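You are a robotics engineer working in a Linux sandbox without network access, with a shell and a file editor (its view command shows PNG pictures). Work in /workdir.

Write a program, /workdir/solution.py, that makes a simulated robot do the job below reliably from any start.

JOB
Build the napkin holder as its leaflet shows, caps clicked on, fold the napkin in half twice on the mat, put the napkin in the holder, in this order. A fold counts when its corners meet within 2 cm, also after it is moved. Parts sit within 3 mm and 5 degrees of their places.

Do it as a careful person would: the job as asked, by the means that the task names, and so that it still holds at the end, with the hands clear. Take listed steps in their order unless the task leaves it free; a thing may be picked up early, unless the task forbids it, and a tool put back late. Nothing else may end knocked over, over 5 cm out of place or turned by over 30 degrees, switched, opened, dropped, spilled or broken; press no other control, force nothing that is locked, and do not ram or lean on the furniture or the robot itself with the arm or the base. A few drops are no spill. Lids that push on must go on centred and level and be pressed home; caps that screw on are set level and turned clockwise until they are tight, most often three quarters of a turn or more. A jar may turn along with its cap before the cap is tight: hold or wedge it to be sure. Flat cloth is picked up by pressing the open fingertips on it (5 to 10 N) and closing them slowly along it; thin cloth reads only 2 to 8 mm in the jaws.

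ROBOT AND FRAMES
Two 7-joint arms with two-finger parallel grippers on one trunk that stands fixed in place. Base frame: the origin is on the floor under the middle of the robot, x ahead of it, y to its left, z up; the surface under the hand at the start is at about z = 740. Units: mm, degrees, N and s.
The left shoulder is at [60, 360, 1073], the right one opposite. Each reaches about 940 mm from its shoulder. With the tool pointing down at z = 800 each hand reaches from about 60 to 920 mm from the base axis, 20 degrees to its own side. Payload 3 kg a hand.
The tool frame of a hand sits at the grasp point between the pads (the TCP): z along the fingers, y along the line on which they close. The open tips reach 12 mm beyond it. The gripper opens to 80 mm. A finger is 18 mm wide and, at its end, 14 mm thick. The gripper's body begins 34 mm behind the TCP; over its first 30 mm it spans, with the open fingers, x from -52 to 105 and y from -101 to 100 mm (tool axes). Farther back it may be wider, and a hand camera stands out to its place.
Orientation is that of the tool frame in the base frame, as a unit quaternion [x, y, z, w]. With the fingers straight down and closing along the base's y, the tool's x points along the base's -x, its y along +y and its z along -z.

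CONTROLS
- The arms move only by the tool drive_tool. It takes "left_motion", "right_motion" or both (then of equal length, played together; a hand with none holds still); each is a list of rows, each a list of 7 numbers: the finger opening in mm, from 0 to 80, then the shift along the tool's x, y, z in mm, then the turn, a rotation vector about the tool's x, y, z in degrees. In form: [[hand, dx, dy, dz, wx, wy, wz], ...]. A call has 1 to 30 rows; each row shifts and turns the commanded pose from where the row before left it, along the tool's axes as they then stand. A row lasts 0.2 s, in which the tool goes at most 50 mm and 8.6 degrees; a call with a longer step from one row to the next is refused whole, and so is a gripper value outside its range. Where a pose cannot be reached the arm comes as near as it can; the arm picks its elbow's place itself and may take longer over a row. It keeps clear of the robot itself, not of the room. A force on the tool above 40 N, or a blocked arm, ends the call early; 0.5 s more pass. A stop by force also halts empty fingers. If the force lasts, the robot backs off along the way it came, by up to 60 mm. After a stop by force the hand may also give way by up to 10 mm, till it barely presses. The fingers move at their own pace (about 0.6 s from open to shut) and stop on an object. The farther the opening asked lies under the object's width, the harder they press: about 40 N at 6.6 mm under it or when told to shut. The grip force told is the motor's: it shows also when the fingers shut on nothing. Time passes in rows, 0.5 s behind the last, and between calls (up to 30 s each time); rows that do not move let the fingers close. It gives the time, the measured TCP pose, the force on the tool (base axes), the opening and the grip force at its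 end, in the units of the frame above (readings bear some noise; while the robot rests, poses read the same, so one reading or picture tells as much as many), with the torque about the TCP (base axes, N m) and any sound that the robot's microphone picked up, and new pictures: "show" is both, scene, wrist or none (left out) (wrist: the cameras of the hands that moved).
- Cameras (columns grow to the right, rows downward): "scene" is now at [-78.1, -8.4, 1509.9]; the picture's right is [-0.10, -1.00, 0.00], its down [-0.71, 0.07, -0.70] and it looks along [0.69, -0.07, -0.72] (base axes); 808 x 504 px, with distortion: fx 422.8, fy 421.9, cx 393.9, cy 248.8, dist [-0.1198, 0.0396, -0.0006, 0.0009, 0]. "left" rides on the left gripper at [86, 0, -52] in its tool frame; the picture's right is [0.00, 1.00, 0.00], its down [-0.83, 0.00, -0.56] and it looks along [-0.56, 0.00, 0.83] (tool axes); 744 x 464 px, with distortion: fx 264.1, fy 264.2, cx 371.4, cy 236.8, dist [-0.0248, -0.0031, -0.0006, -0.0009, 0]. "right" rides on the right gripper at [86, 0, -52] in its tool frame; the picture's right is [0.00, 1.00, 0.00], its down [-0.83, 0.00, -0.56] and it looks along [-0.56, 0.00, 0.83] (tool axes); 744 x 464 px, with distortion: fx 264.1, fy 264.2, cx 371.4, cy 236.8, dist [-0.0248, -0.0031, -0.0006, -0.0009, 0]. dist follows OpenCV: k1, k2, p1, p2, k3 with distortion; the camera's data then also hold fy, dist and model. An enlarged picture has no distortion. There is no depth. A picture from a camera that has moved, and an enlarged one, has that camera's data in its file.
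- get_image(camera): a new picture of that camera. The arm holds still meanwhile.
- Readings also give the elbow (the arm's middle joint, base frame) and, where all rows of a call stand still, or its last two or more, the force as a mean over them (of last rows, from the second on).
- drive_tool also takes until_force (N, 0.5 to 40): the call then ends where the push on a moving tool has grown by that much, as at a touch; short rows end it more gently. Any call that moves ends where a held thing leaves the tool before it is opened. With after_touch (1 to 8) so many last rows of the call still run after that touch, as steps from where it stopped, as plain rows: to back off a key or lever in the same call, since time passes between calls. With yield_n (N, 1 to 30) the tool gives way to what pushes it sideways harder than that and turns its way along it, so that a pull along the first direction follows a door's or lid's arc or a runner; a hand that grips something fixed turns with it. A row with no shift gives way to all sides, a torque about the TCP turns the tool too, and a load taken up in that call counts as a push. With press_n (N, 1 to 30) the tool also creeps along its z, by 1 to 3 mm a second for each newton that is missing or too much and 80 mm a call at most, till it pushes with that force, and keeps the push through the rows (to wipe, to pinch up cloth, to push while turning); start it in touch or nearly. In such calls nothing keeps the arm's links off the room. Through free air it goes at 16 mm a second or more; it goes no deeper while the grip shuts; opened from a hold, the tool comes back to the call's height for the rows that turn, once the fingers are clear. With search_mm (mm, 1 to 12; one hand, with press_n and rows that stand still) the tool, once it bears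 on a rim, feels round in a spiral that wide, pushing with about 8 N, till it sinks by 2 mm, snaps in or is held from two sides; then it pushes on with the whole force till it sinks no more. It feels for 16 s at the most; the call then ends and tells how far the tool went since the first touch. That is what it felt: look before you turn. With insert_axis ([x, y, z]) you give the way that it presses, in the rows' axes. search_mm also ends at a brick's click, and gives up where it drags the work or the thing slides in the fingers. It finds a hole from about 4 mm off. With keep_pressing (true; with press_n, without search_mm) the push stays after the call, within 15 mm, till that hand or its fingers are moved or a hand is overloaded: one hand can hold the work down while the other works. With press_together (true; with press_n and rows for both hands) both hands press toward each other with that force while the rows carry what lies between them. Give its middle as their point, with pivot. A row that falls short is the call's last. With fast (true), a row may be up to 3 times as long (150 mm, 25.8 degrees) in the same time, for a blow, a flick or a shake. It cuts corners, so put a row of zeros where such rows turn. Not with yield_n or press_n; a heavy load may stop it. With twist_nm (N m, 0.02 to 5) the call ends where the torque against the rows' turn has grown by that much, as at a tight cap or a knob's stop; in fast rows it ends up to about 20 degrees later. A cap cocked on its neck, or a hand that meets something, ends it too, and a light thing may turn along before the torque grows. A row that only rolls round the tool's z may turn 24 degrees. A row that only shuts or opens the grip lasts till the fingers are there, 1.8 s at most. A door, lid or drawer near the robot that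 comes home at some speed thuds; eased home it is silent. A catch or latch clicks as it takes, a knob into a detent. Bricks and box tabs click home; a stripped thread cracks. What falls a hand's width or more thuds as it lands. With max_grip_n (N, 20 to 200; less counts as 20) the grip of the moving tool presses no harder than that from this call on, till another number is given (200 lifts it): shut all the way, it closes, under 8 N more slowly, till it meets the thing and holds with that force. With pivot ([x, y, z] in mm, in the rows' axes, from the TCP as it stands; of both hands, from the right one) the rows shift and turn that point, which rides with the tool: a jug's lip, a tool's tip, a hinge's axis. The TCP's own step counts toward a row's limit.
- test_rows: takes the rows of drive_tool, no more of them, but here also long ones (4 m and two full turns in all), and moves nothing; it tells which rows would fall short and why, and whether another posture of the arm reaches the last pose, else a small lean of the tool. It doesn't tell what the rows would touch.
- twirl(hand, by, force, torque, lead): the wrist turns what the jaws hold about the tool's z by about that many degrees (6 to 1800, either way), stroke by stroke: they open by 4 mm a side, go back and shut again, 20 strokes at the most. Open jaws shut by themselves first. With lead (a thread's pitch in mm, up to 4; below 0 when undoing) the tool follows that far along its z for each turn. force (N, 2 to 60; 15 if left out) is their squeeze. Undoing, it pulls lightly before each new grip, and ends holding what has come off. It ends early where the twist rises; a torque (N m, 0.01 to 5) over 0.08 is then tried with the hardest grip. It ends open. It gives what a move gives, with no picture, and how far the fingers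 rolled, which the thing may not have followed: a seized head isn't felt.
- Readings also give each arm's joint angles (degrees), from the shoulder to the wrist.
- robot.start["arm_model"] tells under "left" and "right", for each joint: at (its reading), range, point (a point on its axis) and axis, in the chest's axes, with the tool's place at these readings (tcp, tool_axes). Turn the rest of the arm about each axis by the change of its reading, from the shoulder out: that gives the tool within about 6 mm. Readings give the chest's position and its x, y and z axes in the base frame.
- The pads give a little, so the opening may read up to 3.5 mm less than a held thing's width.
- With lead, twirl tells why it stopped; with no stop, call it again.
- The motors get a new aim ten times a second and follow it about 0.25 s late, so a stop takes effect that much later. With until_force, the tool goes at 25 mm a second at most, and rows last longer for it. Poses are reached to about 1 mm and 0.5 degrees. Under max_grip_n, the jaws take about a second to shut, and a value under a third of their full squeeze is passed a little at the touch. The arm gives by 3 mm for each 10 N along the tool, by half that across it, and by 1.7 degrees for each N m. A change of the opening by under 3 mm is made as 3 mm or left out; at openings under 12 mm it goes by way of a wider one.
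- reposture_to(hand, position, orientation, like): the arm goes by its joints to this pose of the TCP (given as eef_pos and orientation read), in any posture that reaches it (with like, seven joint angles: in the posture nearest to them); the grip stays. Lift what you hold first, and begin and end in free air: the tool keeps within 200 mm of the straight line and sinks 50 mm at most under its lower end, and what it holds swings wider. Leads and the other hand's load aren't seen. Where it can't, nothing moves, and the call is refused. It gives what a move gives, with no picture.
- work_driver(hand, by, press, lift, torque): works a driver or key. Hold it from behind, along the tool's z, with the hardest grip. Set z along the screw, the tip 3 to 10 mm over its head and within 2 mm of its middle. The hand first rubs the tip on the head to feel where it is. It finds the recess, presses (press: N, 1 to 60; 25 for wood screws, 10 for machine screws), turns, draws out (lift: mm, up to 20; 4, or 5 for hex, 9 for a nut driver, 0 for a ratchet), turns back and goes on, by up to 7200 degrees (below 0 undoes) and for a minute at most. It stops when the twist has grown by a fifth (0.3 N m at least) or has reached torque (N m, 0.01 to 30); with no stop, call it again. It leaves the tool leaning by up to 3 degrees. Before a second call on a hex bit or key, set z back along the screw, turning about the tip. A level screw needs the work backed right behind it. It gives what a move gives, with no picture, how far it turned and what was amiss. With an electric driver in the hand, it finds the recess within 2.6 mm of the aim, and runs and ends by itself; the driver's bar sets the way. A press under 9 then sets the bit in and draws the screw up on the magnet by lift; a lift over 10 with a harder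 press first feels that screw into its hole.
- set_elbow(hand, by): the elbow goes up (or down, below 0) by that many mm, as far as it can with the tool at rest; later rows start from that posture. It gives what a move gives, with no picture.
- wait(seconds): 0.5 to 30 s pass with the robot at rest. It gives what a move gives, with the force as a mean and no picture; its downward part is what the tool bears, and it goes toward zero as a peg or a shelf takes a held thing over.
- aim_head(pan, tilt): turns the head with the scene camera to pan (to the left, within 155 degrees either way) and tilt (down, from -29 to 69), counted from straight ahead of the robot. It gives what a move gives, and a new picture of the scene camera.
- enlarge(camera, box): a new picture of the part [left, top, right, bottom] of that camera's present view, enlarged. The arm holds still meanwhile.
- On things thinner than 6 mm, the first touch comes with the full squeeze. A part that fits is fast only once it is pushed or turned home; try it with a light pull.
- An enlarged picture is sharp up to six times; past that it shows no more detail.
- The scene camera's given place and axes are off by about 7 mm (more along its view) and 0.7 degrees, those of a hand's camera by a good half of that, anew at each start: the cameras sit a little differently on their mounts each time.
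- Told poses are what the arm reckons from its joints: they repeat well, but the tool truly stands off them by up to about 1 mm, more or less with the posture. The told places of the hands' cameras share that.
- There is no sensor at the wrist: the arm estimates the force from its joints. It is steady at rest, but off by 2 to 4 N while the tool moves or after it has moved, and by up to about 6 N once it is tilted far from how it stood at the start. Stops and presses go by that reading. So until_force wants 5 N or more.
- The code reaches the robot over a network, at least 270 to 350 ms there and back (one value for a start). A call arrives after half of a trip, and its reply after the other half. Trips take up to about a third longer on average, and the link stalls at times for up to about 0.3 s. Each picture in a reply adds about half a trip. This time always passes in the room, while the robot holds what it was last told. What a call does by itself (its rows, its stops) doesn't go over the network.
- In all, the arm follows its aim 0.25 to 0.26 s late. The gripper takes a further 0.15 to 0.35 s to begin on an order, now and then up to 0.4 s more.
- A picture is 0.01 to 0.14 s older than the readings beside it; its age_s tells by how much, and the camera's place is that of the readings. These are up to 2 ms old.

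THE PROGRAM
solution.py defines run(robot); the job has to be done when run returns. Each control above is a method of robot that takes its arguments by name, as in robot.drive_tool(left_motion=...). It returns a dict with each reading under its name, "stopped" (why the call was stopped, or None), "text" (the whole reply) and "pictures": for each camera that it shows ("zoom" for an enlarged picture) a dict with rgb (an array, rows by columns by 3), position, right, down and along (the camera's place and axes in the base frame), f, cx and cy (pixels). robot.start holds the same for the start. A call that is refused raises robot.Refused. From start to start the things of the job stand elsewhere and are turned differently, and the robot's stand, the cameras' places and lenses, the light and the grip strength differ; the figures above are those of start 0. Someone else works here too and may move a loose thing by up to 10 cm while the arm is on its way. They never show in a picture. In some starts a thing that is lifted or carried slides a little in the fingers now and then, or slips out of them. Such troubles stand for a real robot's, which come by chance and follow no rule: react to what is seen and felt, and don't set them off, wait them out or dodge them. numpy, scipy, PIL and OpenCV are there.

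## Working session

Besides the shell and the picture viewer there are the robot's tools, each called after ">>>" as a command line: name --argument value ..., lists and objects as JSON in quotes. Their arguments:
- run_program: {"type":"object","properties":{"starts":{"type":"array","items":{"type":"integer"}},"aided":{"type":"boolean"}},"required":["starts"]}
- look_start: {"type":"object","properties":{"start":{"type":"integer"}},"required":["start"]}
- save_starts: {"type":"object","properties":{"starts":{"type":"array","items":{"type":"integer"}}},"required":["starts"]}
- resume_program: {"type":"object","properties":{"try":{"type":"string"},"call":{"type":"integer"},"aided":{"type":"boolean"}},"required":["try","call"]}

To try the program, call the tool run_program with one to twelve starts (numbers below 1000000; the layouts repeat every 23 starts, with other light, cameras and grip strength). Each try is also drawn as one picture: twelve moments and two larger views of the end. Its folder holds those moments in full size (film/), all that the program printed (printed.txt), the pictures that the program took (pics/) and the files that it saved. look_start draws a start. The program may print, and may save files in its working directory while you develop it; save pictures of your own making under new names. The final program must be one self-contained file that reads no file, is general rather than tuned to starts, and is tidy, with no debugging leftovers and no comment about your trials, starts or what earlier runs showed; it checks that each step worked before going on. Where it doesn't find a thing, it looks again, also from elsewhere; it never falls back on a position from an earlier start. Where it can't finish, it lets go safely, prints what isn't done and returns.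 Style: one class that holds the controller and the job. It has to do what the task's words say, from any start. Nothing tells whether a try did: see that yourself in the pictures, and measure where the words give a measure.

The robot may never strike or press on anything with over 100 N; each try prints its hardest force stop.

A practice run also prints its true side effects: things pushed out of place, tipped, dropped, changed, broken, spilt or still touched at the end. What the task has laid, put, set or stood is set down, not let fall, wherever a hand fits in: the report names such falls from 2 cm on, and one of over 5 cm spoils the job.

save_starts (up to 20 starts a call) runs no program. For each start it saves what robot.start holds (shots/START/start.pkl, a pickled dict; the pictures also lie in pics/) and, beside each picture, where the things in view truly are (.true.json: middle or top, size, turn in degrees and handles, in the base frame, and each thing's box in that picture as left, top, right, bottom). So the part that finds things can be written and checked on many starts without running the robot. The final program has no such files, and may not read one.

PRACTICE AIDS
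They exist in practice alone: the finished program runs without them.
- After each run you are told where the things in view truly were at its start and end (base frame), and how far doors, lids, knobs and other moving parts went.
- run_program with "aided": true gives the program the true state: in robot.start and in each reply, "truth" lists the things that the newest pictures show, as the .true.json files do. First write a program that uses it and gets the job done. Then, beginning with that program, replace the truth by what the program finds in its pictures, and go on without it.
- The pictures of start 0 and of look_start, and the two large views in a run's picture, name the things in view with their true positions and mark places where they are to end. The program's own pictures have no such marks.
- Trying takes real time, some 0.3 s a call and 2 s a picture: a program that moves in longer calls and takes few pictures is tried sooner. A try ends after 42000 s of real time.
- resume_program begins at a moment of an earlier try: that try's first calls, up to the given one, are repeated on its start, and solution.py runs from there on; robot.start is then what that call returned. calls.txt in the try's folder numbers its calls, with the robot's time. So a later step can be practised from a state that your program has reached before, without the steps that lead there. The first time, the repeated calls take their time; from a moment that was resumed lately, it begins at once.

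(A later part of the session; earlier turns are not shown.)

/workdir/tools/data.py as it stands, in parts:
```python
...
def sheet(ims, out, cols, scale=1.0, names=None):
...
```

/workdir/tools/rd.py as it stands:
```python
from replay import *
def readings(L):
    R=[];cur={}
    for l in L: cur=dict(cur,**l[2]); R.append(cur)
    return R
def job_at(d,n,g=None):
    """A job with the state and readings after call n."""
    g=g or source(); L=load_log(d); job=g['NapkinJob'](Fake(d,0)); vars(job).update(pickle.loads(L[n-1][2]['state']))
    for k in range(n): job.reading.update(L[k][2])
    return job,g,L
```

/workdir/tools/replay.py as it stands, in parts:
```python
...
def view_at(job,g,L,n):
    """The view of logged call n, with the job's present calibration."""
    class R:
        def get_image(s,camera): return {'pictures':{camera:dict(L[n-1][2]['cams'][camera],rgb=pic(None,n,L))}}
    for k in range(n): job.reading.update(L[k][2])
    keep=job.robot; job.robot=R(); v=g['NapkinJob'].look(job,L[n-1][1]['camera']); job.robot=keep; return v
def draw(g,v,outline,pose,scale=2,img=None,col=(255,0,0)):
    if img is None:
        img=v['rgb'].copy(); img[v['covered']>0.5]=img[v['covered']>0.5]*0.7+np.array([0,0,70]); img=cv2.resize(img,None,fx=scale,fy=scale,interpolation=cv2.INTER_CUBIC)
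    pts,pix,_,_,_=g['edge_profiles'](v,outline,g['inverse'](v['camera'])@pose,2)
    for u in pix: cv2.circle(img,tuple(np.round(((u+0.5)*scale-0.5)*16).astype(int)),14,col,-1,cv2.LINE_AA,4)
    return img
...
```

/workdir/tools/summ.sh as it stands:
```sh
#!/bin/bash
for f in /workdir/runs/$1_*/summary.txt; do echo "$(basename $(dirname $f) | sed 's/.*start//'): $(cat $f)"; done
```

```bash
cd /workdir; tools/summ.sh 190
```

```text
1006: !DROP#29 stray@59([-2,0,3] tilt89/90) STOOD@87 !DROP#115 nostray@150 !no blue panel is found#182 stray@210([-1,-1,4] tilt85/89) STOOD@262 !white panel isn't where it was#285 !DROP#299 !panel has shifted in fingers#318 !DROP#353 stray@382([2,1,-33] tilt87/79) !hands can't get at fallen panel#401 nostray@423 !no white panel is found#455 !a step failed again and again#455 caps[750,750,750,750] panels[(777,79)]
1007: !DROP#30 stray@59([0,0,-2] tilt89/90) !hands can't get at fallen panel#65 stray@87([0,0,-2] tilt88/90) !hands can't get at fallen panel#93 stray@115([0,0,-1] tilt86/90) !hands can't get at fallen panel#121 stray@143([0,0,-2] tilt88/90) !hands can't get at fallen panel#149 stray@171([0,0,-2] tilt88/90) !hands can't get at fallen panel#177 !a step failed again and again#177 caps[750,750,750,750] panels[(743,90),(764,0),(764,8),(764,0)]
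1008: !DROP#31 nostray@61 !blue panel isn't where it was#95 nostray@118 !blue panel isn't where it was#152 stray@175([1,2,1] tilt96/98) !a hand fell short of its goal#205 !a hand fell short of its goal#208 stray@234([1,1,0] tilt0/0) !row 4 (right hand): held thing lef#261 stray@284([0,0,0] tilt1/0) STOOD@320 !panel has shifted in fingers#328 !panel has shifted in fingers#341 !a step failed again and again#363 caps[750,750,750,750] panels[(764,0),(764,0),(764,0)]
1009: !DROP#31 stray@60([0,-1,1] tilt89/90) !jaws missed part#78 stray@101([0,-1,1] tilt89/90) !jaws missed part#119 stray@142([-1,-1,0] tilt88/90) STOOD@175 !DROP#206 !no panel can be brought to its slo#224 !a step failed again and again#224 caps[750,750,750,750] panels[(752,59),(764,0),(764,0)]
104: peg7 clk5 peg6 clk5 peg6 clk5 peg7 clk6 BUILT@193 drag pinch@219 2.4,6/2.4,5 LAID[-1,y-20] z20 e338 top11 x[152,151,147,147] | see(1.00 173x330x166x336) drag arch87 pinch@254 4.5,10/4.2,10 H[166,165,169,165] LAID[-1,y0] z20 e10 top13 x[144,150,152,146] | see(1.00 175x170x177x170) -7 -8 take@282 4.5,12/3.9,12 !a hand fell short of its goal#297 !napkin isn't found#326 !napkin isn't found#352 !napkin isn't found#378 !a step failed again and again#378 caps[798,798,798,798] panels[]
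115: peg7 clk5 peg7 clk5 peg10 clk5 peg8 clk6 BUILT@197 drag drag pinch@233 2.1,24/2.1,24 LAID[-1,y-10] z20 e338 top15 x[150,151,145,145] | see(0.99 176x331x175x336) drag -12 -8 arch69 pinch@269 4.2,9/2.7,4 H[166,165,170,165] LAID[-1,y0] z20 e7 top12 x[136,138,140,140] | see(1.00 169x173x168x179) -6 -6 -8 !jaws don't hold all layers#317 -13 -7 !jaws don't hold all layers#342 -12 -6 !jaws don't hold all layers#367 -11 -6 !jaws don't hold all layers#394 !a step failed again and again#395 caps[799,798,798,798] panels[]
116: peg7 clk5 peg8 clk5 peg5 clk6 peg7 clk6 BUILT@193 drag None None !napkin's edge isn't where it was#221 None None !napkin's edge isn't where it was#234 None None !napkin's edge isn't where it was#246 None None !napkin's edge isn't where it was#257 None None !napkin's edge isn't where it was#268 None None !napkin's edge isn't where it was#279 None None !napkin's edge isn't where it was#291 None None !napkin's edge isn't where it was#302 !a step failed again and again#303 caps[799,798,798,798] panels[]
117: !panel has shifted in fingers#31 !panel has shifted in fingers#44 !panel has shifted in fingers#57 !panel has shifted in fingers#88 !panel has shifted in fingers#100 !panel has shifted in fingers#113 !panel has shifted in fingers#126 stray@162([-1,0,0] tilt2/0) STOOD@192 !panel has shifted in fingers#200 !panel has shifted in fingers#213 !panel has shifted in fingers#226 !row 4 (right hand): held thing lef#237 stray@266([0,0,-1] tilt0/0) STOOD@302 !panel has shifted in fingers#310 !row 5 (right hand): held thing lef#321 stray@350([-1,0,-1] tilt2/0) STOOD@380 !panel has shifted in fingers#388 !panel has shifted in fingers#401 !row 4 (right hand): held thing lef#412 stray@441([0,1,-1] tilt0/0) STOOD@477 !panel has shifted in fingers#485 !panel has shifted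 in fingers#498 !panel has shifted in fingers#510 !panel has shifted in fingers#523 stray@559([0,0,-1] tilt2/0) STOOD@589 !row 5 (right hand): held thing lef#595 !a step failed again and again#596 caps[750,750,750,750] panels[(764,0),(764,0)]
118: peg5 peg5 clk5 peg5 clk8 peg7 BUILT@188 drag None !napkin's edge isn't where it was#216 None !napkin's edge isn't where it was#228 None !napkin's edge isn't where it was#239 None None !napkin's edge isn't where it was#251 None None !napkin's edge isn't where it was#263 None !napkin's edge isn't where it was#274 None None !napkin's edge isn't where it was#285 None !napkin's edge isn't where it was#297 !a step failed again and again#298 caps[799,798,799,799] panels[]
120: peg5 clk5 peg8 clk7 peg5 clk6 peg7 clk6 BUILT@201 pinch@217 2.1,33/2.1,33 LAID[-1,y-10] z20 e338 top14 x[151,153,148,148] | see(0.99 176x325x166x338) drag arch58 pinch@255 4.2,9/2.4,2 H[165,166,168,165] LAID[-1,y-10] z20 e12 top18 x[133,140,141,135] | see(0.95 178x163x179x175) -8 None None !napkin's edge isn't where it was#298 -7 -12 None !napkin's edge isn't where it was#313 -7 -12 -12 take@322 4.5,9/3.9,9 H[168,163,167,162] LAID[1,y5] z19 e44 top43 x[125,111,124,119] | caps[798,798,799,799] panels[]
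```

```bash
cd /workdir/tools; python events.py ../runs/190_start117 | cut -c22-200 | head -20; grep "locate_held" ../runs/190_start117/spy.txt | head -8 | cut -c1-120; sed -n '/^#230/,/^#238/p' ../runs/190_start117/spy.txt | cut -c1-130; cat > hv2.py <<'E'
from rd import *
d='/workdir/runs/'+sys.argv[1]; ims=[]
for n in map(int,sys.argv[2:]):
    job,g,L=job_at(d,n); v=view_at(job,g,L,n); h=L[n-1][1]['camera']; v=dict(v,covered=v['body'])
    o=g['panel_outline'](whole=True); P,s=g['track'](v,o,v['tool']@job.held[h],(1.2,0.8,1,0.4),tilt=0.4); print(s)
    ims.append(draw(g,v,o,P,scale=2)[:,500:1000])
sheet(ims,'/workdir/v/a.png',3,0.8,sys.argv[2:])
E
python hv2.py 190_start117 31 44 88
```

```text
237 regrip_panel rise DROP at [ 644.8 -187.7  834.4] 1.5s after grip ('lettered panel', [653.0, -171.0, 768.0], 62.0, 0, [748.0, 787.0]) None
321 regrip_panel rise DROP at [ 644.8 -185.4  842.1] 1.6s after grip ('lettered panel', [653.0, -171.0, 768.0], 62.0, 0, [748.0, 787.0]) None
412 regrip_panel rise DROP at [ 644.5 -186.1  834.7] 1.5s after grip ('lettered panel', [654.0, -168.0, 768.0], 62.0, 0, [748.0, 787.0]) None
595 pick rise DROP at [ 645.9 -185.6  850.2] 2.1s after grip ('lettered panel', [650.0, -178.0, 768.0], 63.0, 1, [748.0, 787.0]) None
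#31    track locate_held sup 0.69 step [-0.36 -0.1  -0.1   0.13 -0.08  0.05]
#44    track locate_held sup 0.68 step [-1.19  0.59 -0.1   0.16  0.03  0.11]
#57    track locate_held sup 0.70 step [-0.2   0.55 -0.1   0.23 -0.06  0.17]
#69    track locate_held sup 0.81 step [-0.34 -0.11 -0.12  0.19 -0.34 -0.06]
#71    track locate_held sup 0.82 step [ 0.6   0.47 -0.04 -0.01 -0.26  0.09]
#88    track locate_held sup 0.73 step [-0.22  0.26 -0.12  0.12 -0.34  0.29]
#100    track locate_held sup 0.74 step [ 0.43  1.2  -0.12  0.18 -0.38 -0.12]
#113    track locate_held sup 0.74 step [ 0.2   0.42 -0.16  0.24 -0.38  0.  ]
#230 regrip_panel>set_down  r [644.7, -186.8, 824.3] w6.0 F[2, 0, 0]
#231 regrip_panel>set_down until_force=10 r [645.7, -186.5, 780.1] w6.0 F[2, -1, 1] STOP stopped in row 18 (right hand): the force
#232 loosen>set_grip  r [644.8, -186.5, 779.8] w14.0 F[3, -1, 0]
#233 fit_panel>regrip_panel  r [643.9, -186.4, 780.0] w14.0 F[2, 0, -1]
#234 fit_panel>regrip_panel camera=right
#234    track regrip_panel sup 0.82 step [-0.14 -0.82 -0.01 -0.   -0.   -0.1 ]
#235 fit_panel>regrip_panel  r [644.9, -187.3, 780.0] w14.0 F[2, -1, 0]
#236 take>set_grip  r [644.9, -187.5, 779.9] w6.0 F[2, -1, 0]
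#237 regrip_panel>rise  r [644.8, -187.7, 834.4] w0.0 F[2, -1, -1] STOP stopped in row 4 (right hand): the held thing left the too
#237    TROUBLE a move was stopped: stopped in row 4 (right hand): the held thing left the tool; the commanded pose is now the mea
#238 free_hands>rise  r [644.4, -187.4, 899.3] w0.0 F[1, 0, -1]
0.6853932584269663
0.6818181818181818
0.7303370786516854
```

View /workdir/v/a.png

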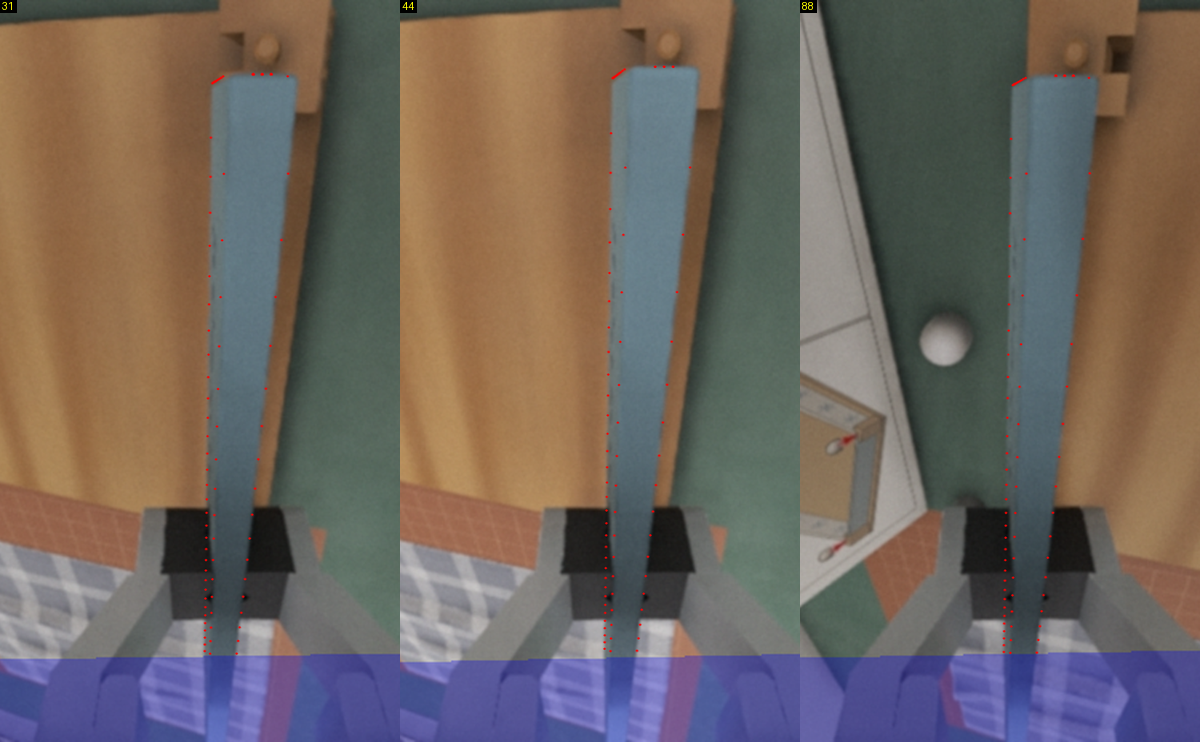

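```bash
cd /workdir && ls && wc src/*.py && cat src/00_head.py src/10_geo.py src/20_cam.py
```

```text
__pycache__
dev
dev.sh
mk.sh
pics
runs
shots
solution.py
src
src_old1
src_old2
start0
tools
v
   37   325  1910 src/00_head.py
  126   476  3659 src/10_geo.py
   91   535  3977 src/20_cam.py
  237  1589 12036 src/25_models.py
  234  1618 12785 src/27_find.py
  137   821  6030 src/28_arm.py
  389  2148 19658 src/30_job.py
  246  1575 13485 src/32_build.py
  301  2128 18092 src/34_napkin.py
   25    85   936 src/39_run.py
 1823 11300 92568 total
"""Builds the napkin holder, folds the napkin twice on the mat and lays it in the holder."""
import functools
import itertools

import cv2
import numpy as np
from scipy import ndimage
from scipy.spatial.transform import Rotation

HANDS = ('left', 'right')
SIDE = {'left': 1, 'right': -1}
DOWN = np.diag([-1.0, 1.0, -1.0])
TABLE, TABLE_FRONT, MAT_HALF = 740.0, 285.0, 205.0

# The kit, in mm. Heights count from the underside of each part.
BASE_HALF, FLOOR, POST_AT, POST_HALF, POST_TOP, PEG_TOP = 123.0, 8.0, 110.1, 12.0, 48.0, 56.0
PANEL_HALF, PANEL_THICK, PANEL_HIGH, RACK_FLOOR = 103.0, 6.0, 39.0, 4.0
CAP_RADIUS, CAP_SIDE, CAP_HIGH = 10.8, 11.0, 20.0

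# Colours as (log R/B, log G*G/(R*B)), once the camera's cast is taken out.
COLOURS = {'table': (-0.09, 0.31), 'wood': (0.61, 0.17), 'mat': (0.60, -0.08),
           'blue': (-0.27, 0.13), 'white': (0.05, 0.01), 'check': (-0.18, -0.09)}

# The arms: limits of reach and wrist turn, and heights of the TCP.
MOST_STRETCH, MOST_TWIST = 705.0, 146.0
TRAVEL, HOVER = 900.0, 835.0

# The napkin is held this far inside its sides. On the open side of its first fold, the fingertips take the lower
# layer along only at the very edge; then they hold it farther in. A crease is taken this deep.
INSET, AT_EDGE, OPEN_INSET, CREASE_DEPTH = 17.0, -3.0, 12.0, 11.0

# The hands lay the hanging napkin down along a path of (ahead, height). It starts shallow, so that the free edges
# trail instead of tucking under; in the holder they trail over the far wall. The cloth then covers SPAN ahead.
# Four layers are drawn even: on the mat by a sweep of the open fingers, in the holder by a low drag at the end.
MAT_PATH = ((255, 178), (238, 161), (180, 145), (140, 124), (92, 86), (34, 32), (0, 20))
HOLDER_PATH = ((215, 190), (170, 170), (135, 150), (100, 122), (70, 88), (48, 52), (34, 20), (24, 16), (3, 16), (0, 19))
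SPAN, SWEEP = (-15, 152), ((0, 22.5), (-35, 22.5))


# ---------------------------------------------------------------- geometry

def vec(*values):
    return np.array(values, float)


def at(point, z):
    """The place above or below a point at height z."""
    return vec(point[0], point[1], z)


def norm(v):
    return np.sqrt(np.square(v).sum(-1))


def unit(v):
    return v / np.maximum(norm(v), 1e-9)[..., None]


def heading(degrees):
    """The level unit vector that points at this angle."""
    return vec(np.cos(np.radians(degrees)), np.sin(np.radians(degrees)), 0)


def bearing(v):
    return np.degrees(np.arctan2(v[1], v[0]))


def wrap(degrees, period=360):
    return (degrees + period / 2) % period - period / 2


def turn(rotvec):
    return cv2.Rodrigues(np.radians(vec(*rotvec)))[0]


def rotvec_of(axes):
    return np.degrees(Rotation.from_matrix(axes).as_rotvec())


def spin(degrees):
    c, s, _ = heading(degrees)
    return np.array([[c, -s, 0], [s, c, 0], [0, 0, 1]])


def frame(origin, axes=np.eye(3)):
    """A 4 x 4 pose."""
    pose = np.eye(4)
    pose[:3, :3], pose[:3, 3] = axes, origin
    return pose


def inverse(pose):
    return frame(-pose[:3, :3].T @ pose[:3, 3], pose[:3, :3].T)


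def apply(pose, points):
    return np.asarray(points, float) @ pose[:3, :3].T + pose[:3, 3]


def nudged(pose, step):
    """The pose, shifted by step[:3] and turned by step[3:] in its own axes."""
    return pose @ frame(step[:3], turn(step[3:]))


def yaw_of(pose):
    return bearing(pose[:, 0])


def tool(point, yaw, lean=0.0, toward=0.0):
    """A tool pose with the fingers down. At yaw 0 the camera is on the robot's side;
    the fingers lean by `lean` degrees toward the bearing `toward`."""
    return frame(point, turn(lean * heading(toward - 90)) @ spin(yaw) @ DOWN)


def yaw_and_lean(pose):
    """Splits a tool pose's orientation into its yaw and the rotation vector of its lean."""
    axis = vec(pose[1, 2], -pose[0, 2], 0)
    lean = unit(axis) * np.degrees(np.arctan2(norm(axis), -pose[2, 2]))
    return yaw_of(turn(-lean) @ pose[:3, :3] @ DOWN), lean


def shifted(pose, shift):
    return frame(pose[:3, 3] + shift, pose[:3, :3])


def raised(pose, z):
    return frame(at(pose[:3, 3], z), pose[:3, :3])


def slide(middle, shift, angle):
    """Motions that shift a thing and turn it about its middle, from none to the whole in eight steps."""
    return [frame(middle + shift * t, spin(angle * t)) @ frame(-middle) for t in np.linspace(0, 1, 9)]


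def box(pose, x, y, z):
    """A box that spans these intervals in the given frame: its middle's pose and half sizes."""
    spans = np.array([x, y, z], float)
    return pose @ frame(spans.mean(1)), np.abs(spans[:, 1] - spans[:, 0]) / 2


def moved_boxes(pose, boxes):
    return [(pose @ middle, half) for middle, half in boxes]


def distance_to_boxes(boxes, points):
    """Signed distance from each point to the nearest box."""
    nearest = np.full(len(points), np.inf)
    for middle, half in boxes:
        excess = np.abs((points - middle[:3, 3]) @ middle[:3, :3]) - half
        nearest = np.minimum(nearest, norm(np.maximum(excess, 0)) + np.minimum(excess.max(1), 0))
    return nearest


def hidden(boxes, eye, points):
    """Whether a box stands between the eye and each point."""
    blocked = np.zeros(len(points), bool)
    for middle, half in boxes:
        start = (eye - middle[:3, 3]) @ middle[:3, :3]
        ray = (points - eye) @ middle[:3, :3] + 1e-9
        one, other = (-half - start) / ray, (half - start) / ray
        enter, leave = np.minimum(one, other).max(1), np.maximum(one, other).min(1)
        blocked |= (enter < leave) & (enter < 1) & (leave > 0)
    return blocked


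# ---------------------------------------------------------------- pictures

def camera_pose(picture):
    axes = np.c_[picture['right'], picture['down'], picture['along']]
    return frame(picture['position'], Rotation.from_matrix(axes).as_matrix())


def project(view, points, camera=None):
    """Pixels of base-frame points; points outside the lens's field get pixels far off."""
    local = apply(inverse(view['camera'] if camera is None else camera), points)
    depth = np.maximum(local[..., 2], 1e-3)
    x, y = local[..., 0] / depth, local[..., 1] / depth
    r2 = np.minimum(x * x + y * y, 4.0)
    k1, k2, p1, p2, k3 = view.get('dist', np.zeros(5))
    radial = 1 + r2 * (k1 + r2 * (k2 + r2 * k3))
    u = x * radial + 2 * p1 * x * y + p2 * (r2 + 2 * x * x)
    v = y * radial + 2 * p2 * x * y + p1 * (r2 + 2 * y * y)
    pixels = np.stack([view['f'] * u + view['cx'], view.get('fy', view['f']) * v + view['cy']], -1) - 0.5
    return np.where(r2[..., None] < 4.0, pixels, -1e4)


def inside(view, pixels, margin=0):
    height, width = view['rgb'].shape[:2]
    return ((pixels >= margin) & (pixels <= vec(width - 1, height - 1) - margin)).all(-1)


def sample(image, pixels):
    """Bilinear samples of an image at a two-dimensional array of pixels."""
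    return cv2.remap(image, pixels.astype(np.float32), None, cv2.INTER_LINEAR, borderMode=cv2.BORDER_REPLICATE)


def tints(rgb):
    """Per pixel: log R/B, log G*G/(R*B) and the log of the brightness."""
    red, green, blue = cv2.split(np.log(cv2.GaussianBlur(rgb.astype(np.float32), (0, 0), 0.7) + 4))
    return cv2.merge([red - blue, 2 * green - red - blue, (red + green + blue) / 3])


def colour_cast(tint, cast):
    """Improves a guess of the camera's colour cast by the table's colour, if enough of it shows."""
    colours = tint[::4, ::4, :2].reshape(-1, 2) - COLOURS['table']
    for radius in (0.25, 0.12, 0.08):
        table = norm((colours - cast) * (1, 1.6)) < radius
        if table.mean() < 0.08:
            break
        cast = np.median(colours[table], axis=0)
    return cast


def has_colour(tint, *names):
    """Where the nearest of the known colours is one of these."""
    distances = np.stack([norm(tint[..., :2] - np.float32(c)) for c in COLOURS.values()], -1)
    return np.isin(distances.argmin(-1), [list(COLOURS).index(name) for name in names])


def plan(view, z, middle, half, step):
    """The view as seen from straight above, for things at height z:
    the places of its cells, their tints, and which of them the camera sees."""
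    xs, ys = (np.arange(m - h, m + h, step) for m, h in zip(middle, np.broadcast_to(half, 2)))
    places = np.stack(np.broadcast_arrays(xs[:, None], ys[None], z), -1)
    pixels = project(view, places)
    seen = inside(view, pixels, 2) & (sample(view['covered'], pixels) < 0.5)
    return places, sample(view['tint'], pixels), seen


def masked(view, boxes):
    """The view without the part of the picture that these boxes fill."""
    mask = view['covered'].copy()
    grid = np.array(list(itertools.product(np.linspace(-1, 1, 9), repeat=3)))
    for middle, half in boxes:
        pixels = project(view, apply(middle, grid * half))
        pixels = pixels[pixels[:, 0] > -1e4]
        if len(pixels):
            cv2.fillConvexPoly(mask, cv2.convexHull(pixels.astype(np.int32)), 1)
    return dict(view, covered=mask)


def peaks(score, least, apart):
    """Indices of the local maxima above a threshold, best first."""
    found = np.argwhere((score == ndimage.maximum_filter(score, 5)) & (score > least))
    kept = []
    for index in sorted(map(tuple, found), key=lambda i: -score[i]):
        if all(norm(np.subtract(index, other)) > apart for other in kept):
            kept.append(index)
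    return kept


def distinct(poses, apart):
    """The poses without those that lie close to an earlier one."""
    return [pose for k, pose in enumerate(poses) if all(norm(pose[:2, 3] - other[:2, 3]) > apart for other in poses[:k])]
```

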